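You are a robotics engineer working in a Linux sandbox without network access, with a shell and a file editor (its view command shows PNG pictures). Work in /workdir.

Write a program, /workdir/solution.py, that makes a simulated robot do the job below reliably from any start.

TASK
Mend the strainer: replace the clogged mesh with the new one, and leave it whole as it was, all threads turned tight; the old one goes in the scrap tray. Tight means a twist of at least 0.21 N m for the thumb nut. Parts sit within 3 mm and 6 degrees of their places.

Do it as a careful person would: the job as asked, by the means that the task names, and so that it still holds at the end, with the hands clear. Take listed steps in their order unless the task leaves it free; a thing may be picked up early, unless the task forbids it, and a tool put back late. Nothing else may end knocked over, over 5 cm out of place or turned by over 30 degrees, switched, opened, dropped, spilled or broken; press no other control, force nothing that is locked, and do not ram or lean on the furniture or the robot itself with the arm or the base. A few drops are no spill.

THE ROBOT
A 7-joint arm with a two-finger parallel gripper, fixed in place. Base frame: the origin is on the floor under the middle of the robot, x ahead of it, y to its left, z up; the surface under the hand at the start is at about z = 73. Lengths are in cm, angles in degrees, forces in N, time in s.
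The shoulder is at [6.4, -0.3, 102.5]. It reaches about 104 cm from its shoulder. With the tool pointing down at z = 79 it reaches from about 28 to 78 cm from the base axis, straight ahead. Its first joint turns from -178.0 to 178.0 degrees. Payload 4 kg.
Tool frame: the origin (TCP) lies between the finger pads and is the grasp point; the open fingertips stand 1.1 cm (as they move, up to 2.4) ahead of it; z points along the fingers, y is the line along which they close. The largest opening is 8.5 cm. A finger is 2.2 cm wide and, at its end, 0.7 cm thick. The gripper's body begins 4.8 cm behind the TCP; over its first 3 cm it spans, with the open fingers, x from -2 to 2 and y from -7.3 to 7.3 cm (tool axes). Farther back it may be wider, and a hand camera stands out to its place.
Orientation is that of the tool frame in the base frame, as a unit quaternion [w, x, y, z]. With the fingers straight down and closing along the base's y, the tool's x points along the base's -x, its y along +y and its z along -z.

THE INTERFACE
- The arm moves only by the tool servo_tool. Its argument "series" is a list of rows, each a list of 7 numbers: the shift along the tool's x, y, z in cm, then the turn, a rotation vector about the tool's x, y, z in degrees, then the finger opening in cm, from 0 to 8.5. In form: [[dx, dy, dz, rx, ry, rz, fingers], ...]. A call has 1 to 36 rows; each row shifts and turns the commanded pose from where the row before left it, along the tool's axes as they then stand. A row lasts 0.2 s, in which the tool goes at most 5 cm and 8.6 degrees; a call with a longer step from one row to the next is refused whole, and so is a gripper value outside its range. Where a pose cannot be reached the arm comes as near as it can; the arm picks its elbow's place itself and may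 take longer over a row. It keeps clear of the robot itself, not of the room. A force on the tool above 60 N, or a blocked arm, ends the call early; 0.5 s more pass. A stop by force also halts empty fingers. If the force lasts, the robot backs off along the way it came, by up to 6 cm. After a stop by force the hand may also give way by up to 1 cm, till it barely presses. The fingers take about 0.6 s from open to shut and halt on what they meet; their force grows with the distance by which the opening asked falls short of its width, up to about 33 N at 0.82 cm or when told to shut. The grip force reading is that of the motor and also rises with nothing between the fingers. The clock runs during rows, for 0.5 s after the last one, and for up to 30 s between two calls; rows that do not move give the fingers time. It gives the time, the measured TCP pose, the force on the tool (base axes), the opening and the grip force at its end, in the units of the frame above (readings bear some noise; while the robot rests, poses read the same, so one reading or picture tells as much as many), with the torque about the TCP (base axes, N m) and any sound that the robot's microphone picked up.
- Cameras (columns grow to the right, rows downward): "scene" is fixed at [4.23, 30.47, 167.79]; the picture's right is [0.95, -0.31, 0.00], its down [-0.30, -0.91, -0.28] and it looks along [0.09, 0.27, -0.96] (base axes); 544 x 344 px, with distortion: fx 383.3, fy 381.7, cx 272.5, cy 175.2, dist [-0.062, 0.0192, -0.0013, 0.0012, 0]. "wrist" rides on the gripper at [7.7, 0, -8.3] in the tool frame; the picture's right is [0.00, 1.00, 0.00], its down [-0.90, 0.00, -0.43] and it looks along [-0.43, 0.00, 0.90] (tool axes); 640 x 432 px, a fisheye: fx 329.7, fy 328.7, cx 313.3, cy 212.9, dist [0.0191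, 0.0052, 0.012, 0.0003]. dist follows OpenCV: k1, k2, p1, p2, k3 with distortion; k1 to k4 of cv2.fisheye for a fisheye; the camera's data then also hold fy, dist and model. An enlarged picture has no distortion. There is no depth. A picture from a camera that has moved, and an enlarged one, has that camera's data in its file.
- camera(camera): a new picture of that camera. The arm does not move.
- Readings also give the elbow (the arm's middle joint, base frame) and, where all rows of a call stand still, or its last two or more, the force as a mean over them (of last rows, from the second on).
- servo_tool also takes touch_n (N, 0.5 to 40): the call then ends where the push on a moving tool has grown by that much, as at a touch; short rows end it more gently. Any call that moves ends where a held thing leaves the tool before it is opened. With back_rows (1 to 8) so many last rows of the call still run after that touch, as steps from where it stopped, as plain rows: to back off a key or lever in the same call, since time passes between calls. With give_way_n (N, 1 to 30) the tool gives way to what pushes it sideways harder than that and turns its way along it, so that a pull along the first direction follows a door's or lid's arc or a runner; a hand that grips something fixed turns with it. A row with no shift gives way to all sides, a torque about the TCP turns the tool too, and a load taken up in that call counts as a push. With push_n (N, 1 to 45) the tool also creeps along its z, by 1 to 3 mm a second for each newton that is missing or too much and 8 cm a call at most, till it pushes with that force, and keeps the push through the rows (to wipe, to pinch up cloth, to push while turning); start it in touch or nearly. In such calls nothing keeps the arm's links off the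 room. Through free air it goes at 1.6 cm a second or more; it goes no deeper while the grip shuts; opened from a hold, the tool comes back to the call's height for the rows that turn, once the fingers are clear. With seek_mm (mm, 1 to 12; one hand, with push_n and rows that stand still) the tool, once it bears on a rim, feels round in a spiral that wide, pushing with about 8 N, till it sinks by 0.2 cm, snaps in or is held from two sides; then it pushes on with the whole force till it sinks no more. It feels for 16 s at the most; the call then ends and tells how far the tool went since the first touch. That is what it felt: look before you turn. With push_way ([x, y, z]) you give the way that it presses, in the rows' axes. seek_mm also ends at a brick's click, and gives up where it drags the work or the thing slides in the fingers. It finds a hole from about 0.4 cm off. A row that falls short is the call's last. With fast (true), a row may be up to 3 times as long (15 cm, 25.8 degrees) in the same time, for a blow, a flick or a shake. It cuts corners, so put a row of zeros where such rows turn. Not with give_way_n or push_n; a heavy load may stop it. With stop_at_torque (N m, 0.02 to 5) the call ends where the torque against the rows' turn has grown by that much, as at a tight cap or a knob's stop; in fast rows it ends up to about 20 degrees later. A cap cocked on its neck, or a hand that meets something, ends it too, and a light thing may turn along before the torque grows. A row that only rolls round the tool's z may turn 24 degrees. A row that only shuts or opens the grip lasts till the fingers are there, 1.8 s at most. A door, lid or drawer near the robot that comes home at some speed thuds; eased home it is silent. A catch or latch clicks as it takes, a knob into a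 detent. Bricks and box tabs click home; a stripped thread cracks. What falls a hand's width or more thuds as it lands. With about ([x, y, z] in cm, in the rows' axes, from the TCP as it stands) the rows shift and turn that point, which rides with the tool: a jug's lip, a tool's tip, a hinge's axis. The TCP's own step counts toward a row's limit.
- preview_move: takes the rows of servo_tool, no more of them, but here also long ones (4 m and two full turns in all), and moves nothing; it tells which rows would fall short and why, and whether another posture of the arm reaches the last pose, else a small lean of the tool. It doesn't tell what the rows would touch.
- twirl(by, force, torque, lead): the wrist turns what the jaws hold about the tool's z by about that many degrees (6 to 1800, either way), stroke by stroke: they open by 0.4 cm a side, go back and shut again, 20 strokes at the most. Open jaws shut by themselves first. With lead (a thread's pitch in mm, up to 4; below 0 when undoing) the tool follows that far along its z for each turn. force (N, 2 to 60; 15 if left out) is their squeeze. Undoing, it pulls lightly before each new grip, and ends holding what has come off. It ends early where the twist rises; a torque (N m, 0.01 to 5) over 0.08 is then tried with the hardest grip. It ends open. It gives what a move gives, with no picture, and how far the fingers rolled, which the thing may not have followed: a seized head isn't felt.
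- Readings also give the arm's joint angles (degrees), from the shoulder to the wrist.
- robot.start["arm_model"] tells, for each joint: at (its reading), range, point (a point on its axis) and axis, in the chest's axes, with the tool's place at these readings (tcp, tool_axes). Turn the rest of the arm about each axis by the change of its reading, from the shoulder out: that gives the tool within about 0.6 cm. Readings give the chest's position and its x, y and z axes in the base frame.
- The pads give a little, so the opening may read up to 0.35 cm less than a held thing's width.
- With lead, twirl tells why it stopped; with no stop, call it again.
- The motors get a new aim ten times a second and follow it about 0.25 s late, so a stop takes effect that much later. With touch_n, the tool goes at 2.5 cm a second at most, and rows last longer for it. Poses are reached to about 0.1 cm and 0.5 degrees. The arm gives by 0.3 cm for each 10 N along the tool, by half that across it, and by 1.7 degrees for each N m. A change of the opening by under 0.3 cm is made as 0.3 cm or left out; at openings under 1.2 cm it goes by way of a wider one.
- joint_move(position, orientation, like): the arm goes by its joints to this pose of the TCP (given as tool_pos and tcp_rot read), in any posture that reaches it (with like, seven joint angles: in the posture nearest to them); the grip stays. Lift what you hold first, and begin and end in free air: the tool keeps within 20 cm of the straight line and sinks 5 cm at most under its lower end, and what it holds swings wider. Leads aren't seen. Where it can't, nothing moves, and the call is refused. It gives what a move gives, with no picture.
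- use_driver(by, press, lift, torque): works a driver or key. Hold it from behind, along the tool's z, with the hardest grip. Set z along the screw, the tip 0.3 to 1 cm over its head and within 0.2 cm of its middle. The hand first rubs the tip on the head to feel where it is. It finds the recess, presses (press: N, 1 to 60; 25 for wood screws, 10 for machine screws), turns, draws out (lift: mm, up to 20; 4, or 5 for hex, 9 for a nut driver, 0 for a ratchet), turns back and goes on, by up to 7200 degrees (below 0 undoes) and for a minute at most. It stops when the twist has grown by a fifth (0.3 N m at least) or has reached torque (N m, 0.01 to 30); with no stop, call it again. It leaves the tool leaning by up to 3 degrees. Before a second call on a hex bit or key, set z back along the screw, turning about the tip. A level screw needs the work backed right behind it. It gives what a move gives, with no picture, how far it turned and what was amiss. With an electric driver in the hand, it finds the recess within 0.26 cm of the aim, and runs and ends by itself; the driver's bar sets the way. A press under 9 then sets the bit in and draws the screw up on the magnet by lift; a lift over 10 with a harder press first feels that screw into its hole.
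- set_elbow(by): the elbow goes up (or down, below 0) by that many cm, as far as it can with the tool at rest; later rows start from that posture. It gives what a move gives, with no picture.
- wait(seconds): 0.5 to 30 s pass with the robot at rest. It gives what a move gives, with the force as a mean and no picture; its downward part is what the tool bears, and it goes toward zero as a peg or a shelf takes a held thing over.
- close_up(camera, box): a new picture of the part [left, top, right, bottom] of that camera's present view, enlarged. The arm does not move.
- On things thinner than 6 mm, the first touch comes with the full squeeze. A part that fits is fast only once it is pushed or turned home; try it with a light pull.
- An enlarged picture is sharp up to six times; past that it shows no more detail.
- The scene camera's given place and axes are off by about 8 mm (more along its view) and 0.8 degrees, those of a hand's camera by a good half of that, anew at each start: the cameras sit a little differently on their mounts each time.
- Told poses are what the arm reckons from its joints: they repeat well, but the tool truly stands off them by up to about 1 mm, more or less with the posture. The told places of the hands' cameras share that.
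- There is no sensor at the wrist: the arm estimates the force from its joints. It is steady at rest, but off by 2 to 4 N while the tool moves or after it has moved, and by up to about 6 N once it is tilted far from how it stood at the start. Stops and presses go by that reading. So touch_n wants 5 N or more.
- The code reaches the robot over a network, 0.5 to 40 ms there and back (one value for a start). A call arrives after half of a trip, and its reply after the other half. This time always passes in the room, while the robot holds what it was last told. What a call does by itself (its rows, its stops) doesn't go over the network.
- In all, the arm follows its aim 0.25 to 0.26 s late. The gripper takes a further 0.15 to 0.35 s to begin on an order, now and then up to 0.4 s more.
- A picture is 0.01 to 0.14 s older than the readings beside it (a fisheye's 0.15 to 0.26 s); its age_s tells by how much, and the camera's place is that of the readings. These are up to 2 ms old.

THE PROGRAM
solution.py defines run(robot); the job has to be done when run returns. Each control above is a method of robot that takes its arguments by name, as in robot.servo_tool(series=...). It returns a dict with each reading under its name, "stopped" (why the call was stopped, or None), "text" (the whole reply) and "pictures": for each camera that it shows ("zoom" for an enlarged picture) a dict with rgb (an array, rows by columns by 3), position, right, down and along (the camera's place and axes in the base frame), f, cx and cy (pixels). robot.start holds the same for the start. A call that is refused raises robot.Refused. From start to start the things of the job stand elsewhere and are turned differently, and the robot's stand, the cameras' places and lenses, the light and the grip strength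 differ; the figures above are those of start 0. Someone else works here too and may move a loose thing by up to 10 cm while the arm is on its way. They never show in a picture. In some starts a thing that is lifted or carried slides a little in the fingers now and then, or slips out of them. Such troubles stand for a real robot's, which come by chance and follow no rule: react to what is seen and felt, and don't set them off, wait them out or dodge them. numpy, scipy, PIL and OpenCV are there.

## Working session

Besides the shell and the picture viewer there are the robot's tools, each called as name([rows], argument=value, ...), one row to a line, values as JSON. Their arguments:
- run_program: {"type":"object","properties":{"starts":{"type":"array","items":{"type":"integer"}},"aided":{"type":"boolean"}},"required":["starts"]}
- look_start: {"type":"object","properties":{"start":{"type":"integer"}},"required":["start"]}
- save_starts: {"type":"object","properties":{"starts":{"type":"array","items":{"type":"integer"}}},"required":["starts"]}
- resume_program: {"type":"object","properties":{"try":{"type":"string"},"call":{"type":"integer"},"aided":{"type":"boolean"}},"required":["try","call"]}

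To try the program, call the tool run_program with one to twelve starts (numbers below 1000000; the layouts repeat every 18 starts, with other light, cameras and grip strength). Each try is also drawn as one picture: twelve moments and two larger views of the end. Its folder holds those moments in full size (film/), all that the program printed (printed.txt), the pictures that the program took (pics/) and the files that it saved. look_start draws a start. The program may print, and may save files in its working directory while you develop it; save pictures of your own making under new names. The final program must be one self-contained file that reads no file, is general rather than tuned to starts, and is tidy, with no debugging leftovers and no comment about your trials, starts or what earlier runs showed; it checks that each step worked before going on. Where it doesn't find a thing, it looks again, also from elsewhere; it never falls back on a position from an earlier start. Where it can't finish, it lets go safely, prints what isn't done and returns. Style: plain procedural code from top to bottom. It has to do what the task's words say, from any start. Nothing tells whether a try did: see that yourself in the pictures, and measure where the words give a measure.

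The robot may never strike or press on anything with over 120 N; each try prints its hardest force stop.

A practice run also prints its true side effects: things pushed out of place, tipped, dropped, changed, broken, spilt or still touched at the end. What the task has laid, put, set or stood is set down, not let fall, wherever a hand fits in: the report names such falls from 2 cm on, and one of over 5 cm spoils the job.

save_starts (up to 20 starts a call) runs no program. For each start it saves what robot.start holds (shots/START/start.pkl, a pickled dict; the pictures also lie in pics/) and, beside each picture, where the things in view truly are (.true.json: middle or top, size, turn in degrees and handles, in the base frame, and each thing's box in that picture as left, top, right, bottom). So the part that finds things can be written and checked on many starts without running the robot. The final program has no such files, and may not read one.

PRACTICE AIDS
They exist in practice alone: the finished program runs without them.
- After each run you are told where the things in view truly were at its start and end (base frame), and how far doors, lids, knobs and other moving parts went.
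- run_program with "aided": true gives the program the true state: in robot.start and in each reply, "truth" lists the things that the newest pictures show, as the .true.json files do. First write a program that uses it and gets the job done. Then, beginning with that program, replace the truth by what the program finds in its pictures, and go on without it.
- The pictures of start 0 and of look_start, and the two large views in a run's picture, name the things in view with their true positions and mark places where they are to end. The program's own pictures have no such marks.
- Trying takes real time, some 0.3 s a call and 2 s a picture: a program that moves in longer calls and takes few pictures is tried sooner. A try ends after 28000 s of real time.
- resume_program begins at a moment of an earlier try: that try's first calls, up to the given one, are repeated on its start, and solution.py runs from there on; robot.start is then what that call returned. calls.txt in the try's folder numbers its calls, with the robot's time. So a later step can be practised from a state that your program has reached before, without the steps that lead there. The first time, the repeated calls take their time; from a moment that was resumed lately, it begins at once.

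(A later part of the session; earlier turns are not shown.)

```bash
cd /workdir && wc -l dev/main.py && sed -n 1,420p dev/main.py
```

```text
1333 dev/main.py
"""Replaces the strainer's clogged mesh. Lengths are in cm, angles in degrees.

The strainer is a stack on a stud: mesh, retainer, cover, thumb nut. A part's place is the middle
of its top. The hand's pose is a position, a yaw about the vertical and a lean about the line
along which the fingers close; its roll is the yaw counted from the direction of the arm.
"""
from collections import namedtuple
from contextlib import suppress
from types import SimpleNamespace

import cv2
import numpy as np
from scipy.optimize import least_squares
from scipy.spatial.transform import Rotation

# rims: depths of the wall's edges under the top; underside, where it differs from the top: depth of
# the wall's end, radius of the foot and of its bore; seat: the top over the table when assembled;
# squeeze: the opening asked for; colour: ranges of redness and blueness, counted from the table's.
Part = namedtuple("Part", "radius bore height rims underside seat squeeze colour")
PARTS = {
    "nut": Part(1.57, 0.42, 1.6, (1.12,), (1.12, 0.98, 0.5), 13.95, 0.0, (-0.4, 0.4, -3.0, 0.45)),
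    "cover": Part(2.8, 0.47, 9.35, (0.95,), (9.35, 2.8, 2.4), 12.35, 0.0, (-3.0, 0.0, 0.35, 3.0)),
    "retainer": Part(1.9, 0.54, 1.4, (1.4,), None, 11.4, 0.0, (0.18, 3.0, -0.3, 0.6)),
    "old mesh": Part(1.8, 1.22, 6.2, (0.7, 6.2), None, 10.0, 3.2, (-0.03, 0.4, -3.0, 0.15)),
    "new mesh": Part(1.8, 1.22, 6.2, (0.7, 6.2), None, 10.0, 3.2, (-0.3, 0.03, 0.1, 0.5)),
}
TABLE_GUESS = 73.0
STUD_TOP = 13.25
BASE_RADIUS, BASE_HEIGHT = 6.5, 3.0
TRAY_SIZE, TRAY_FLOOR = np.array([11.0, 14.0]), 0.4
PITCH = 0.125
NUT_GRIP, NUT_OPENING = 1.05, 4.6
TIGHT, TORQUE_ERROR = 0.21, 0.1

UPPER_ARM, FOREARM, WRIST_LENGTH, ARM_REACH = 42.1, 31.4, 30.95, 72.3
ROLLS = np.arange(-150, 151, 15.0)
LEAST_LEAN, MOST_LEAN = -20.0, 70.0
FINGERTIPS = 2.2
HOVER, HEADROOM = 4.0, 1.5
CELL = 0.5
UP = np.array([0.0, 0.0, 1.0])


class Setback(Exception):
    """A step did not work."""


class Blocked(Setback):
    """The hand could not get at a part."""


def unit(v):
    return v / (np.linalg.norm(v, axis=-1, keepdims=True) + 1e-9)


def batches(items, size):
    return [slice(first, first + size) for first in range(0, len(items), size)]


def grid(*ranges):
    return np.stack(np.meshgrid(*ranges, indexing="ij"), -1).reshape(-1, len(ranges))


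def square(span, step):
    steps = np.arange(-span, span + step / 2, step)
    return grid(steps, steps, [0.0])


def circle(radius, count=16):
    angle = np.linspace(0, 2 * np.pi, count, endpoint=False)
    return radius * np.stack([np.cos(angle), np.sin(angle), 0 * angle], -1)


def spin(angles):
    """Turns about the vertical."""
    return Rotation.from_rotvec(np.multiply.outer(angles, UP), degrees=True)


def at_height(point, z):
    return np.array([point[0], point[1], z])


def apart(a, b):
    """Horizontal distance."""
    return np.linalg.norm((a - b)[..., :2], axis=-1)


def standoff(name, axes):
    """How high a part's middle lies over what it rests on."""
    part, upness = PARTS[name], np.clip(np.abs(axes[..., 2:]), 0, 1)
    return upness * part.height / 2 + np.sqrt(1 - upness**2) * part.radius


def foot_of(name, top, axis):
    """The point under a part's middle, on what it rests on."""
    return top - axis * PARTS[name].height / 2 - standoff(name, axis) * UP


def resting_poses(name, feet, axes):
    """Tops and axes of a part that rests on each of the points, with each of the axes."""
    tops = feet[:, None] - foot_of(name, 0, axes)
    return tops.reshape(-1, 3), np.tile(axes, (len(feet), 1))


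def tilted_axes(tilt, count):
    return circle(np.sin(np.radians(tilt)), count) + np.cos(np.radians(tilt)) * UP


# ---------------------------------------------------------------------------- pictures

def corrected(picture, error):
    """The picture with its camera's data corrected by a shift, a turn and a percentage of scale."""
    axes = np.array([picture["right"], picture["down"], picture["along"]], float).T
    view = dict(picture)
    view["eye"] = picture["position"] + axes @ error[:3]
    view["axes"] = axes @ Rotation.from_rotvec(error[3:6], degrees=True).as_matrix()
    view["focal"] = np.array([picture["f"], picture.get("fy", picture["f"])]) * (1 + error[6] / 100)
    return view


def project(view, points):
    """Pixels of points given in the base frame."""
    x, y, z = np.moveaxis((points - view["eye"]) @ view["axes"], -1, 0)
    if view.get("model") == "fisheye":
        r = np.hypot(x, y) + 1e-9
        angle = np.arctan2(r, z)
        gain = angle * np.polyval([*view["dist"][::-1], 1.0], angle**2) / r
        a, b = x * gain, y * gain
    else:
        a, b = x / np.maximum(z, 1e-3), y / np.maximum(z, 1e-3)
        if view.get("model") == "radial":
            k1, k2, p1, p2, k3 = view["dist"]
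            r2 = np.minimum(a * a + b * b, 1.5)
            gain = 1 + r2 * (k1 + r2 * (k2 + r2 * k3))
            a, b = (a * gain + 2 * p1 * a * b + p2 * (r2 + 2 * a * a),
                    b * gain + 2 * p2 * a * b + p1 * (r2 + 2 * b * b))
    return np.stack([a, b], -1) * view["focal"] + [view["cx"], view["cy"]]


def pixels_per_cm(view, point):
    return view["f"] / np.linalg.norm(point - view["eye"], axis=-1)


def sample(image, pixels):
    """The image's values at pixels, zero outside it."""
    flat = pixels.reshape(-1, 2).astype(np.float32)
    sheet = np.pad(flat, ((0, -len(flat) % 1024), (0, 0))).reshape(-1, 1024, 2)
    values = cv2.remap(image, sheet, None, cv2.INTER_LINEAR).reshape(-1, *image.shape[2:])
    return values[:len(flat)].reshape(*pixels.shape[:-1], *image.shape[2:])


def tints(view):
    """Redness, blueness and brightness of each pixel, on a log scale."""
    smooth = cv2.GaussianBlur(view["rgb"].astype(np.float32), (0, 0), 1.0)
    red, green, blue = np.moveaxis(np.log(smooth + 6), -1, 0)
    return np.dstack([red - green, blue - green, green])


def table_tint(view):
    """Redness and blueness of the wood that fills most of a picture."""
    values = tints(view).reshape(-1, 3)
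    warm = values[(values[:, 0] > -0.02) & (values[:, 1] < -0.12) & (values[:, 2] > 3.5)]
    values = warm if len(warm) > 1000 else values
    tint = np.median(values, 0)
    for _ in range(3):
        nearest = np.argsort(np.abs(values - tint) @ [2, 1, 0])[:len(values) // 2]
        tint = np.median(values[nearest], 0)
    return tint * [1, 1, 0]


def tints_at(view, points):
    return np.moveaxis(sample(tints(view), project(view, points)) - view["table tint"], -1, 0)


def surfaces(view, points):
    """Which points look like the bare table, and which like the yellow tray."""
    red, blue, bright = tints_at(view, points)
    bare = (np.abs(red) < 0.07) & (blue > -0.15) & (blue < 0.15) & (bright > 3.2)
    yellow = (red > -0.06) & (red < 0.3) & (blue < -0.22) & (bright > 2.5)
    return bare, yellow


def sight_lines(tops, axes, eye):
    """For each pose, how far the eye is over the top and off the axis, and two ways across it."""
    above = ((eye - tops) * axes).sum(-1, keepdims=True)
    near = eye - tops - above * axes
    away = np.linalg.norm(near, axis=-1, keepdims=True) + 1e-6
    return above, away, unit(near)[:, None], unit(np.cross(axes, near))[:, None]


def ring_shares(view, name, middles, axes, radius):
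    """For each of some rings, the share of it that has a part's colour."""
    ring = circle(radius, 12)
    _, _, near, side = sight_lines(middles, axes, view["eye"])
    red, blue, bright = tints_at(view, middles[:, None] + ring[:, :1] * near + ring[:, 1:2] * side)
    low_red, high_red, low_blue, high_blue = PARTS[name].colour
    fits = (red > low_red) & (red < high_red) & (blue > low_blue) & (blue < high_blue)
    return (fits & (bright > 1)).mean(1)


def colour_shares(view, name, tops, axes):
    """For each pose, the share of the part's top, or of its upturned foot, that has its colour."""
    part, upturned = PARTS[name], axes[:, 2] < -0.7
    shares = ring_shares(view, name, tops - 0.4 * (1 - axes[:, 2:]) * axes, axes,
                         (part.radius + max(part.bore, 0.6 * part.radius)) / 2)
    if part.underside and upturned.any():
        feet = ring_shares(view, name, (tops - part.height * axes)[upturned], axes[upturned],
                           np.mean(part.underside[1:]))
        shares[upturned] = np.maximum(shares[upturned], feet)
    return shares


def outline(name, tops, axes, eye, count):
    """Points, tangents and visibility of a part's edges, for each of its poses."""
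    part = PARTS[name]
    above, away, near, side = sight_lines(tops, axes, eye)
    fallen = axes[:, 2:] < 0.8
    tops, axes = tops[:, None], axes[:, None]
    rings = [(radius, 0, 180, above > 0.3 * away, radius == part.radius)
             for radius in (part.radius, part.bore)]
    rings += [(part.radius, depth, 65, False, True) for depth in part.rims]
    if part.underside and fallen.any():
        wall, foot, bore = part.underside
        below = -above - part.height > 0.3 * away
        rings += [(part.radius, wall, 180, below, False), (bore, part.height, 180, below, False),
                  (foot, part.height, 65, False, fallen)]
    points, tangents, seen = [], [], []
    for radius, depth, span, face_seen, on_wall in rings:
        n = count // (4 if span < 180 or radius < 0.6 else 2 if radius < part.radius else 1)
        angle = np.radians(span * ((np.arange(n) + 0.5) / n * 2 - 1))
        cos, sin = np.cos(angle)[:, None], np.sin(angle)[:, None]
        points.append(tops - depth * axes + radius * (cos * near + sin * side))
        tangents.append(cos * side - sin * near)
        seen.append(face_seen | (on_wall & (away * cos.T > 1.3 * radius)))
    depth = np.linspace(0.15, 0.85, int(count * part.rims[-1] / 24))[:, None] * part.rims[-1]
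    cos = np.minimum(part.radius / away, 1)[:, None]
    for sign in (-1, 1):
        flank = part.radius * (cos * near + sign * np.sqrt(1 - cos**2) * side)
        points.append(tops - depth * axes + flank)
        tangents.append(axes + 0 * depth)
        seen.append(np.repeat(away > 1.3 * part.radius, len(depth), 1))
    return np.concatenate(points, 1), np.concatenate(tangents, 1), np.concatenate(seen, 1)


def image_normals(view, points, tangents):
    pixels = project(view, points)
    along = unit(project(view, points + 0.05 * tangents) - pixels)
    return pixels, along[..., ::-1] * [1, -1]


def log_image(view, blur):
    return cv2.GaussianBlur(np.log(view["rgb"].astype(np.float32) + 25), (0, 0), blur)


def edge_scores(view, name, tops, axes, step):
    """How well each pose of a part, a step apart, explains the picture's edges: about 0 to 1."""
    blur = max(0.9, 0.5 * step * pixels_per_cm(view, tops.mean(0)))
    image = log_image(view, blur)
    gx, gy = cv2.Sobel(image, -1, 1, 0) * blur / 3.2, cv2.Sobel(image, -1, 0, 1) * blur / 3.2
    total = (gx * gx + gy * gy).sum(2) + 0.12**2
    field = np.dstack([(gx * gx - gy * gy).sum(2) / total, 2 * (gx * gy).sum(2) / total])
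    scores = []
    for batch in batches(tops, 4000):
        points, tangents, seen = outline(name, tops[batch], axes[batch], view["eye"], 32)
        pixels, normals = image_normals(view, points, tangents)
        edge, nx, ny = sample(field, pixels), normals[..., 0], normals[..., 1]
        match = edge[..., 0] * (nx * nx - ny * ny) + edge[..., 1] * 2 * nx * ny
        scores.append((match * seen).sum(1) / np.maximum(seen.sum(1), 1))
    return np.concatenate(scores)


def likely_poses(view, name, tops, axes, step, centre):
    """A few of the given poses that look most like the part; those near a centre count more."""
    shares = np.concatenate([colour_shares(view, name, tops[batch], axes[batch])
                             for batch in batches(tops, 30000)])
    tops, axes, shares = tops[shares > 0.5], axes[shares > 0.5], shares[shares > 0.5]
    poses = []
    if len(tops):
        scores = edge_scores(view, name, tops, axes, step) * shares
        scores *= 1 - 0.01 * np.minimum(apart(tops, centre), 25)
        feet = foot_of(name, tops, axes)
        while len(poses) < 5 and scores.max() > 0.1:
            best = scores.argmax()
            poses.append((tops[best], axes[best]))
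            scores[apart(feet, feet[best]) < 2.5] = 0
    return poses


def likely_places(view, name, centre, span):
    """The likeliest places of an upright part within a span of a point, and at its height."""
    tops = centre + square(span, 0.25)
    return [top for top, _ in likely_poses(view, name, tops, 0 * tops + UP, 0.25, centre)]


def trace_edges(view, name, top, axis, width):
    """Outline points of a posed part, and the nearest clear edge across each within a width."""
    points, tangents, seen = outline(name, top[None], axis[None], view["eye"], 120)
    points, tangents = points[seen], tangents[seen]
    pixels, normals = image_normals(view, points, tangents)
    offsets = np.linspace(-1, 1, 41)
    across = normals[:, None]
    line = pixels[:, None] + offsets[:, None] * width * pixels_per_cm(view, top) * across
    image = log_image(view, 1.3)
    contrast = np.linalg.norm(sample(image, line + 2 * across) - sample(image, line - 2 * across),
                              axis=-1)
    peaks = (contrast[:, 1:-1] >= np.maximum(contrast[:, :-2], contrast[:, 2:]))
    weights = (np.sqrt(contrast) * np.exp(-0.5 * offsets**2))[:, 1:-1] * peaks
    rows, best = np.arange(len(points)), weights.argmax(1) + 1
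    size = np.array(view["rgb"].shape[1::-1])
    found = peaks.any(1) & (contrast[rows, best] > 0.04)
    found &= ((line > 3) & (line < size - 4)).all((1, 2))
    return points[found], line[rows, best][found], normals[found], len(points)


def edge_misses(view, points, pixels, normals):
    """Distances in cm between projected points and their edges."""
    return ((project(view, points) - pixels) * normals).sum(-1) / pixels_per_cm(view, points)


def softened(misses):
    return np.sign(misses) * np.sqrt(np.log1p((misses / 0.03)**2))


def fit_part(view, name, tops, axes, step, frame, freedom):
    """The best of the given poses, refined by up to so many cm and degrees in the frame's axes.

    Returns the top, the axis and the share of the outline that lies on edges."""
    best = edge_scores(view, name, tops, axes, step).argmax()

    def posed(change):
        turn = Rotation.from_rotvec(frame @ (change * freedom)[3:], degrees=True)
        return tops[best] + frame @ (change * freedom)[:3], turn

    def misses(change):
        top, turn = posed(change)
        return edge_misses(view, top + turn.apply(local), pixels, normals)

    change = np.zeros(6)
    for width in (0.25, 0.15, 0.1):
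        top, turn = posed(change)
        points, pixels, normals, total = trace_edges(view, name, top, turn.apply(axes[best]), width)
        if len(points) < 10:
            return tops[best], axes[best], 0.0
        local = turn.inv().apply(points - top)
        change = least_squares(lambda d: np.r_[softened(misses(d)), 3 * d], change, max_nfev=25).x
    top, turn = posed(change)
    axis = turn.apply(axes[best])
    return top, axis, (np.abs(misses(change)) < 0.04).sum() / total


def fit_upright(view, name, top, span, rise):
    """An upright part within a span of its expected top and a rise of its expected height."""
    steps = np.arange(-span, span + 0.01, 0.12)
    tops = top + grid(steps, steps, np.linspace(-rise, rise, 1 + 2 * int(rise / 0.4)))
    top, _, support = fit_part(view, name, tops, 0 * tops + UP, 0.12, np.eye(3),
                               np.array([1, 1, min(rise, 1), 0.01, 0.01, 0]))
    return top, support * (colour_shares(view, name, top[None], UP[None])[0] > 0.4)


def fit_resting(view, name, foot, axes):
    """A part that rests near a point, with about one of the given axes."""
    tops, axes = resting_poses(name, foot + square(1.5, 0.3), axes)
    best = edge_scores(view, name, tops, axes, 0.3).argmax()
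    foot, sight = foot_of(name, tops[best], axes[best]), unit(tops[best] - view["eye"])
    feet = np.concatenate([foot + depth * sight + square(0.36, 0.12) for depth in (-1, 0, 1)])
    poses = resting_poses(name, feet, spin([-6, -3, 0, 3, 6]).apply(axes[best]))
    top, axis, support = fit_part(view, name, *poses, 0.12, np.eye(3), np.array([1, 1, 1, 4, 4, 8]))
    support = (support + edge_scores(view, name, top[None], axis[None], 0.06)[0]) / 2
    return top, axis, support * (colour_shares(view, name, top[None], axis[None])[0] > 0.4)


def fit_any_way(view, name, foot):
    """A part near a point, whether it stands, lies, leans or is upside down."""
    def plausibility(fit):
        # Leaning is rare, and an underside shows its edges less clearly than a top.
        _, (_, _, upness), support = fit
        return support - 0.08 * (0.15 < abs(upness) < 0.99) + 0.06 * (upness < -0.9)

    leaning = np.concatenate([tilted_axes(tilt, 18) for tilt in (15, 30, 45, 60, 75)])
    fits = [fit_resting(view, name, foot, axes)
            for axes in (UP[None], tilted_axes(90, 36), leaning)]
    if PARTS[name].underside:
        fits += [fit_resting(view, name, foot, axes)
                 for axes in (-UP[None], -fits[1][1][None], -leaning)]
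    return max(fits, key=plausibility)


def solve_camera(sightings, top):
    """The hand camera's errors and the cover's top at a given height, from the cover's edges."""
    def misses(d):
        centre = top + [d[7], d[8], 0]
        return np.concatenate([edge_misses(corrected(picture, d[:7]), centre + rim, pixels, normals)
                               for picture, rim, pixels, normals in sightings])

    priors = np.array([4, 4, 3, 5, 5, 5, 2, 0, 0])
    d = least_squares(lambda d: np.r_[misses(d) / 0.1, priors * d], np.zeros(9)).x
    d = least_squares(lambda d: np.r_[softened(misses(d)), priors * d], d).x
    return d[:7], top + [d[7], d[8], 0], np.mean(np.abs(misses(d)) < 0.04)


# ---------------------------------------------------------------------------- the arm

def orientation(yaw, lean):
    return Rotation.from_euler("ZY", [yaw, 180 + lean], degrees=True).as_matrix()


def yaw_at(job, point, roll):
    x, y, _ = point - job.shoulder
    return np.degrees(np.arctan2(y, x)) + 180 + roll


def outward(job, point):
    return unit(at_height(point - job.shoulder, 0))


def overreach(job, position, rotation):
    """By how much a pose lies beyond the arm's easy reach, or bends the wrist too far."""
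    wrist = position - WRIST_LENGTH * rotation[:, 2] - job.shoulder
    span = np.linalg.norm(wrist)
    cos = np.clip((FOREARM**2 + span**2 - UPPER_ARM**2) / (2 * FOREARM * span), -1, 1)
```

```bash
cd /workdir && sed -n 420,880p dev/main.py
```

```text
    cos = np.clip((FOREARM**2 + span**2 - UPPER_ARM**2) / (2 * FOREARM * span), -1, 1)
    forearm = cos * wrist / span + np.sqrt(1 - cos**2) * unit(wrist * wrist[2] / span**2 - UP)
    bend = np.degrees(np.arccos(np.clip(forearm @ rotation[:, 2], -1, 1)))
    return max(span - ARM_REACH, 26 - span, (bend - 110) / 4, 0)


def note(job, reading):
    """Takes in a reading, and tells why its call was stopped."""
    w, x, y, z = reading["tcp_rot"]
    job.reading = reading
    job.position = np.array(reading["tool_pos"], float)
    job.rotation = Rotation.from_quat([x, y, z, w]).as_matrix()
    return reading.get("stopped") or ""


def hand_angles(job):
    """The measured yaw, counted on as the last joint has turned, and the lean."""
    rough = yaw_at(job, job.position, job.reading["joint angles"][6])
    yaw = np.degrees(np.arctan2(-job.rotation[0, 1], job.rotation[1, 1]))
    lean = np.degrees(np.arctan2(job.rotation[2, 0], -job.rotation[2, 2]))
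    return np.array([rough + (yaw - rough + 180) % 360 - 180, lean])


def follow(job, poses, step, **stops):
    """Moves the TCP through poses, each a point, a yaw and a lean. True if it was stopped.

    The rows start from the measured pose, so each move takes out what the last one left."""
    rows, last, rotation = [], np.r_[job.position, hand_angles(job)], job.rotation
    for pose in poses:
        change = pose - last
        count = int(max(np.linalg.norm(change[:3]) / step, np.linalg.norm(change[3:]) / 6.5)) + 1
        for share in np.arange(1, count + 1) / count:
            turned = orientation(*(last + share * change)[3:])
            turn = Rotation.from_matrix(rotation.T @ turned).as_rotvec(degrees=True)
            rows.append(np.r_[rotation.T @ change[:3] / count, turn, job.gap].tolist())
            rotation = turned
        last = pose
    if not stops:
        rows += [[0, 0, 0, 0, 0, 0, job.gap]] * 2
    return any(note(job, job.robot.servo_tool(series=rows[batch], **stops))
               for batch in batches(rows, 36))


def move(job, target, step=4.0, **stops):
    """Moves the TCP straight to a point, turning to the wanted yaw and lean. True if stopped."""
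    return follow(job, [np.r_[target, job.yaw, job.lean]], step, **stops)


def travel(job, target, via=()):
    """A move through free air, which has to arrive with whatever the hand holds."""
    stopped = follow(job, [*via, np.r_[target, job.yaw, job.lean]], 1.2 if job.held else 4.0)
    check_hold(job)
    if stopped or np.linalg.norm(job.position - target) > 2.0:
        raise Setback("the arm did not get where it should")


def rise(job, height):
    """Raises the hand to a height, drawing it in where the arm's reach demands that."""
    if job.position[2] < height - 0.5:
        above, rotation = at_height(job.position, height), orientation(job.yaw, job.lean)
        targets = above - np.arange(30)[:, None] * outward(job, above)
        travel(job, min(targets, key=lambda target: overreach(job, target, rotation)))


def sink(job, target):
    """Brings the hand over a point and slowly down to it; to a fallen part, slowly all the way."""
    above = at_height(target, max(target[2], job.table + 20))
    if not job.fallen:
        travel(job, above)
    for waypoint in [above] * bool(job.fallen) + [target + 0.5 * UP]:
        start = job.position
        if move(job, waypoint, step=0.5, touch_n=12):
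            move(job, start, step=1.5)
            raise Blocked("something is in the hand's way")
    travel(job, target)


def straighten_arm(job, point):
    """Brings the arm into its plain posture, with the hand high and toward a point or beside it."""
    job.yaw, job.lean = hand_angles(job)
    rise(job, job.table + 39)
    for turn in (0, -30, 30, -60, 60):
        way = spin(turn).apply(outward(job, point))
        position = at_height(job.shoulder + 45 * way, job.table + 39)
        yaw = yaw_at(job, position, 0)
        x, y, z, w = map(float, Rotation.from_matrix(orientation(yaw, 0)).as_quat())
        with suppress(job.robot.Refused):
            note(job, job.robot.joint_move(position=position.tolist(), orientation=[w, x, y, z],
                                           like=[float(yaw - 180), 20, 0, 75, 0, 85, 0]))
            return


def feel_down(job, target, slack, force=6):
    """Lowers the hand gently. True if it gets to within the slack over the target, or under it."""
    for _ in range(2):
        touched = move(job, target, step=0.12, touch_n=force)
        check_hold(job)
        if not touched or job.position[2] < target[2] + slack:
            return True
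    return False


def set_fingers(job, gap):
    job.gap = float(gap)
    note(job, job.robot.servo_tool(series=[[0, 0, 0, 0, 0, 0, job.gap]] * 2))


def grips(job, name):
    part = PARTS[name]
    narrowest = max(2 * part.radius - 0.45, part.squeeze + 0.15)
    return narrowest < job.reading["finger_gap"] < 2 * part.radius + 0.3


def check_hold(job):
    if job.held and not grips(job, job.held):
        name, job.held = job.held, None
        job.places.pop(name, None)
        job.fallen[name] = job.position
        note(job, job.robot.wait(seconds=2))
        raise Setback(f"the {name} slipped out of the fingers")


def opening_for(name):
    return min(2 * PARTS[name].radius + 2.4, 7.8)


def hand_points(gap):
    """The hand's outline in the tool frame: fingers, links, body, wrist and camera."""
    corners = [(1.1, gap / 2 + 0.7, 2.3), (1.1, gap / 2 + 1.5, -0.5), (2, 6, -3), (2, 7.3, -4.8),
               (2, 4, -4.8), (2, 1.3, -4.8), (4, 2.5, -7.8), (5, 5, -17), (5, 5, -25), (5, 5, -34)]
    camera = grid([5.5, 8, 10], [-2.5, 0, 2.5], [-6.3])
    signs = grid([-1, 1], [-1, 1], [1])
    return np.concatenate([(np.array(corners)[:, None] * signs).reshape(-1, 3), camera])


# ---------------------------------------------------------------------------- looking

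def wrist_view(job, picture):
    view = corrected(picture, job.camera_error)
    view["table tint"] = job.table_tint
    return view


def enlarge(job, point, size):
    """An enlarged picture of the hand camera, reaching so far around a point."""
    lens = dict(job.lens, position=job.position + job.rotation @ job.lens["position"])
    for key in ("right", "down", "along"):
        lens[key] = job.rotation @ job.lens[key]
    view = corrected(lens, job.camera_error)
    limit = np.array(lens["rgb"].shape[1::-1])
    half = np.clip(size * pixels_per_cm(view, point), 45, limit.min() / 2 - 1)
    middle = np.clip(project(view, point), half, limit - half)
    box = [int(v) for v in (*(middle - half), *(middle + half))]
    return wrist_view(job, job.robot.close_up(camera="wrist", box=box)["pictures"]["zoom"])


def look_closely(job, name, top, span=1.0, rise=0.15):
    """The place of an upright part that is expected near a point, or None."""
    view = enlarge(job, top, PARTS[name].radius + span + 1.5)
    top, support = fit_upright(view, name, top, span, rise)
    return top if support > 0.55 else None


def survey(job, centre):
    """Looks down on the table around a point, and maps what is bare there and what is tray."""
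    job.yaw, job.lean = hand_angles(job)
    rise(job, job.table + 19)
    _, _, upper_arm_twist, _, forearm_twist, _, _ = np.abs(job.reading["joint angles"])
    if not job.held and max(upper_arm_twist, forearm_twist) > 60:
        straighten_arm(job, centre)
    distance = np.clip(apart(centre, job.shoulder) - 10, 34, 60)
    position = at_height(job.shoulder + distance * outward(job, centre), job.table + 38)
    job.yaw, job.lean = yaw_at(job, position, 0), 12.0
    job.gap = job.gap if job.held else 8.5
    rise(job, job.table + 24)
    travel(job, position)
    picture = job.robot.camera(camera="wrist")["pictures"]["wrist"]
    if job.table_tint is None:
        job.table_tint = table_tint(picture | {"rgb": picture["rgb"][:int(picture["cy"])]})
    view = wrist_view(job, picture)
    job.cells = at_height(centre, job.table + 1) + square(45, CELL)
    job.bare, job.yellow = surfaces(view, job.cells)
    return view


def viewpoints(job, centre):
    """A point to survey, and others around it to look again from."""
    out = outward(job, centre)
    shifts = (0, 0), (-16, 0), (-8, 22), (-8, -22), (8, 0), (-24, 40), (-24, -40)
    return [centre + a * out + b * np.cross(UP, out) for a, b in shifts]


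def as_image(cells):
    """The values of a square map's cells, in rows and columns."""
    return cells.reshape(int(np.sqrt(len(cells))), -1)


def depth_within(mask):
    """For each cell of the map, how far it lies inside a region, whose specks don't count."""
    smooth = cv2.medianBlur(as_image(mask).astype(np.uint8), 3)
    return cv2.distanceTransform(np.pad(smooth, 1), cv2.DIST_L2, 5)[1:-1, 1:-1].ravel() * CELL


def seat(job, name):
    return at_height(job.axis, job.table + PARTS[name].seat)


def find_strainer(job):
    """Finds the cover's blue cap, roughly with the scene camera and then from above."""
    scene = corrected(job.robot.start["pictures"]["scene"], np.zeros(7))
    scene["table tint"] = table_tint(scene)
    height = job.table + PARTS["cover"].seat
    sight = scene["axes"][:, 2]
    middle = scene["eye"] + sight * (height - scene["eye"][2]) / sight[2]
    guesses = [place for place in likely_places(scene, "cover", middle, 45)
               if apart(place, job.shoulder) < ARM_REACH]
    guesses = guesses[:2] + viewpoints(job, middle)

    straighten_arm(job, guesses[0])
    for guess in guesses:
        view = survey(job, guess)
        for place in likely_places(view, "cover", guess, 30):
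            top = look_closely(job, "cover", place, span=1.0, rise=2.5)
            if top is not None:
                job.axis = top
                return
    raise Setback("the strainer was not found")


def calibrate(job):
    """Finds the stud's axis and the camera's errors by circling the cover, its height by touch."""
    top, sightings = seat(job, "cover"), []
    job.lean = 0.0
    for roll, height in ((0, 13), (-120, 13), (-120, 4), (0, 4), (120, 4), (120, 13)):
        job.yaw = yaw_at(job, top, roll)
        travel(job, top + height * UP - 0.3 * (height - 4) * outward(job, top))
        view = enlarge(job, top, 5)
        seen, support = fit_upright(view, "cover", top, 1.8, 2.0)
        if support > 0.5:
            points, pixels, normals, _ = trace_edges(view, "cover", seen, UP, 0.08)
            rim = apart(points, seen) > 2
            sightings.append((view, (points - seen)[rim], pixels[rim], normals[rim]))
    if len(sightings) < 4:
        raise Setback("the cover was not seen clearly")
    _, top, _ = solve_camera(sightings, top)

    job.yaw, job.gap = yaw_at(job, top, 90), 4.4
    travel(job, top + 5.5 * UP)
    travel(job, top + 4.5 * UP)
    if not move(job, top + 0.5 * UP, step=0.08, touch_n=7):
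        raise Setback("the cover was not felt")
    top[2] = job.position[2] - FINGERTIPS
    move(job, job.position + 0.5 * UP)
    job.camera_error, job.axis, agreement = solve_camera(sightings, top)
    job.table = top[2] - PARTS["cover"].seat
    if agreement < 0.6:
        raise Setback("the views of the cover do not agree")
    job.places = {name: seat(job, name) for name in ("nut", "cover", "retainer", "old mesh")}


def is_taken(job, name, place):
    """Whether another loose part is known to stand at a place."""
    return any(other != name and apart(top, place) < 2 < apart(top, job.axis)
               for other, top in job.places.items())


def levelled(job, name, top, axis):
    """A top just seen, moved along the line of sight where that rests it on the table or a seat."""
    sight = top - job.position - job.rotation @ job.lens["position"]
    tolerance = max(0.6, 0.03 * np.linalg.norm(sight))
    for level in (job.table, seat(job, name)[2] - PARTS[name].height):
        error = foot_of(name, top, axis)[2] - level
        if abs(error) < tolerance or level == job.table and -2 * tolerance < error < 0:
            return top - sight * error / sight[2]
    return top


def look_at_fallen(job, name, foot, axis=None):
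    """The top, axis and support of a part that rests near a point, with a given axis or any."""
    part = PARTS[name]
    view = enlarge(job, foot + part.radius * UP, part.height / 2 + part.radius + 2)
    top, axis, support = (fit_any_way(view, name, foot) if axis is None
                          else fit_resting(view, name, foot, axis[None]))
    return levelled(job, name, top, axis), axis, support


def likely_feet(job, view, name):
    """Where a fallen part may be: on the stud, where its outline shows, or at any small thing."""
    part, origin = PARTS[name], job.fallen[name]
    near_things = depth_within(job.bare) < 0.4 * part.height + 0.7
    on_table = depth_within(~job.bare & ~job.yellow) < 5
    feet = [at_height(job.axis, job.table + BASE_HEIGHT) + square(4, CELL),
            job.cells[near_things & on_table & (apart(job.cells, job.shoulder) < 85)] - UP]
    feet += [top + square(2.5, CELL) for top in job.places.values()]
    axes = np.r_[[UP, -UP], tilted_axes(90, 16 + 2 * int(part.height))]
    poses = resting_poses(name, np.concatenate(feet), axes)
    feet = [foot_of(name, *pose) for pose in likely_poses(view, name, *poses, CELL, origin)]

    labels = cv2.connectedComponents(as_image(~job.bare).astype(np.uint8))[1].ravel()
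    sizes = np.bincount(labels) * CELL**2
    for label in np.flatnonzero((sizes > 0.8) & (sizes < 20)):
        middle = job.cells[labels == label].mean(0)
        if (colour_shares(view, name, middle[None], UP[None])[0] > 0.3
                and all(apart(middle, foot) > 1 for foot in feet)):
            feet.append(middle - UP)
    feet.sort(key=lambda foot: apart(foot, origin))
    return [seat(job, name) + (lift - part.height) * UP for lift in (0, 2)] + feet[:14]


def confirm(job, name, foot):
    """The top and axis of a find, if a look from either side bears it out."""
    side = np.cross(UP, outward(job, foot))
    for shift in np.copysign(15, side @ (job.axis - foot)) * np.array([1, -1]):
        survey(job, foot + shift * side)
        top, axis, support = look_at_fallen(job, name, foot)
        if support > (0.58 if np.linalg.norm(foot_of(name, top, axis) - foot) < 1.3 else 0.68):
            return top, axis
    return None


def doubt(job, name, foot):
    """What speaks against a find: it is far off, has nothing under it, or was tried in vain."""
    levels = [job.table + (BASE_HEIGHT + 1) * (apart(foot, job.axis) < BASE_RADIUS)]
    levels += [top[2] for other, top in job.places.items()
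               if apart(top, foot) < PARTS[other].radius + 1]
    return (0.005 * max(apart(foot, job.fallen[name]) - 25, 0)
            + 0.15 * (foot[2] > max(levels) + 1.5)
            + 0.08 * sum(apart(foot, miss) < 2 for miss in job.misses))


def search(job, name):
    """Looks all over the table for a part in any pose. Doubtful finds wait until the last look."""
    finds, refuted, centres = [], [], viewpoints(job, job.fallen[name])
    for centre in centres:
        view = survey(job, centre)
        for foot in likely_feet(job, view, name):
            if not is_taken(job, name, foot):
                top, axis, support = look_at_fallen(job, name, foot)
                foot = foot_of(name, top, axis)
                if support > 0.6 and not is_taken(job, name, foot):
                    finds.append((support - doubt(job, name, foot), foot))
        least = 0.4 if centre is centres[-1] else 0.72
        for merit, foot in sorted(finds, key=lambda find: -find[0]):
            if merit > least and all(apart(foot, other) > 2 for other in refuted):
                pose = confirm(job, name, foot)
                if pose:
                    return pose
                refuted.append(foot)
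    raise Setback(f"the {name} was not found")


def locate(job, name):
    """The top and axis of a part. It is looked for where it was left, near there, then anywhere."""
    if name not in job.fallen:
        view = survey(job, job.axis)
        known = [job.places[name]] if name in job.places else []
        standing = at_height(job.places.get(name, job.axis), job.table + PARTS[name].height)
        for place in known + likely_places(view, name, standing, 14 if known else 40):
            top = None if is_taken(job, name, place) else look_closely(job, name, place, rise=0.5)
            if top is not None:
                job.places[name] = levelled(job, name, top, UP)
                return job.places[name], UP
    job.fallen.setdefault(name, job.places.pop(name, job.axis))
    return search(job, name)


def find_tray(job):
    """The middle of the tray's floor: where its outline holds most yellow and least table."""
    for centre in viewpoints(job, job.axis):
        survey(job, centre)
        evidence, fits = as_image(job.yellow * 1.0 - job.bare), []
        for angle in range(0, 180, 6):
            inside = (np.abs(spin(angle).apply(square(9, CELL))[:, :2]) < TRAY_SIZE / 2).all(1)
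            fits.append(cv2.filter2D(evidence, -1, as_image(inside / inside.sum())).ravel())
        fit = np.max(fits, 0)
        if fit.max() > 0.5:
            return at_height(job.cells[fit > fit.max() - 0.02].mean(0), job.table + TRAY_FLOOR)
    raise Setback("the scrap tray was not found")


def awkwardness(job, nearest):
    """For each cell of the map, by how much it is too near or too far to work at."""
    distance = apart(job.cells, job.shoulder)
    return np.abs(distance - np.clip(distance, nearest, 58))


def free_spot(job, name, nearest=45):
    """A bare spot of the surveyed table, well clear of everything, and not too near or far."""
    room = np.minimum(depth_within(job.bare), apart(job.cells, job.axis) - BASE_RADIUS)
    for other, top in job.places.items():
        if other != name:
            room = np.minimum(room, apart(job.cells, top) - PARTS[other].radius)
    way = apart(job.cells, job.position) + apart(job.cells, job.axis)
    best = (np.minimum(room, 9) - 0.4 * awkwardness(job, nearest) - 0.05 * way).argmax()
    if room[best] < 4.5:
        raise Setback(f"there is no room to lay the {name} down")
    return at_height(job.cells[best], job.table)


def obstacles(job, name):
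    """Tops of upright columns that stand for all things on the table but the given part."""
    # An unknown thing is taken to be the higher the wider it is.
    at_base = apart(job.cells, job.axis) < BASE_RADIUS
    widths = as_image(depth_within(~job.bare & ~job.yellow & ~at_base))
    heights = np.clip(2.5 * cv2.dilate(widths, np.ones((15, 15))).ravel() - 5, 2.5, 30)
    heights = np.where(at_base, BASE_HEIGHT, heights)
    taken = at_base | (depth_within(~job.bare) > 0)
    columns = [np.c_[job.cells[taken, :2], job.table + heights[taken]][::3],
               at_height(job.axis, job.table + STUD_TOP) + circle(0.4)]
    columns += [top + circle(PARTS[other].radius) for other, top in job.places.items()
                if other != name]
    return np.concatenate(columns)


def carry_height(job, name):
    """The height of a part's top at which it passes over the stud."""
    return job.table + STUD_TOP + HEADROOM + PARTS[name].height


def choose_turn(job, name, point, rolls, leans, goal=None):
    """Sets the yaw and lean that best pinch a point, clear what is near it and also reach a goal.

    The first of the leans is preferred. Returns the choice's merit."""
    columns, hand = obstacles(job, name), hand_points(opening_for(name))
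    distance = apart(columns, point)
    columns = columns[(distance > PARTS[name].radius + 1.5) & (distance < 36)]

    def too_far(place, roll, lean):
        rotation = orientation(yaw_at(job, place, roll), lean)
        return max(overreach(job, at_height(place, height) - 1.5 * rotation[:, 2], rotation)
                   for height in (place[2], carry_height(job, name) - 1))

    def merit(roll, lean):
        points = point + (hand - [0, 0, 1.5]) @ orientation(yaw_at(job, point, roll), lean).T
        gaps = points[:, None] - columns
        gaps[..., 2] = np.maximum(gaps[..., 2], 0)
        clearances = np.linalg.norm(gaps, axis=-1).min(1, initial=2.5)
        return (clearances.min() + clearances.mean() - 3 * too_far(point, roll, lean)
                - 0.02 * abs(lean - leans[0]) - 0.001 * abs(roll))

    at_goal = {lean: 0 if goal is None else min(too_far(goal, roll, lean) for roll in ROLLS)
               for lean in leans}
    roll, job.lean = max(grid(rolls, leans), key=lambda turn: merit(*turn) - 3 * at_goal[turn[1]])
    job.yaw = yaw_at(job, point, roll)
    return merit(roll, job.lean)


# ---------------------------------------------------------------------------- handling parts

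def measure_hold(job):
    """Sees how the held part sits in the fingers, and leans the hand so that it hangs upright."""
    name, frame = job.held, job.rotation
    view = enlarge(job, job.position + frame @ job.hold, 4.5)
    for slide, tilt in ((0.5, 6), (2.0, 30)):
        shifts = np.arange(-slide, slide + 0.01, 0.125)
        poses = grid(shifts, shifts, np.radians(job.lean + np.arange(-tilt, tilt + 1, 6)))
        tops = job.position + (job.hold * [1, 0, 1] + poses[:, [0, 0, 1]] * [1, 0, 1]) @ frame.T
        axes = np.c_[np.sin(poses[:, 2]), 0 * poses[:, 2], -np.cos(poses[:, 2])] @ frame.T
        top, axis, support = fit_part(view, name, tops, axes, 0.125, frame,
                                      np.array([0.5, 0.1, 0.5, 0.01, 8, 0]))
        if support > 0.55:
```

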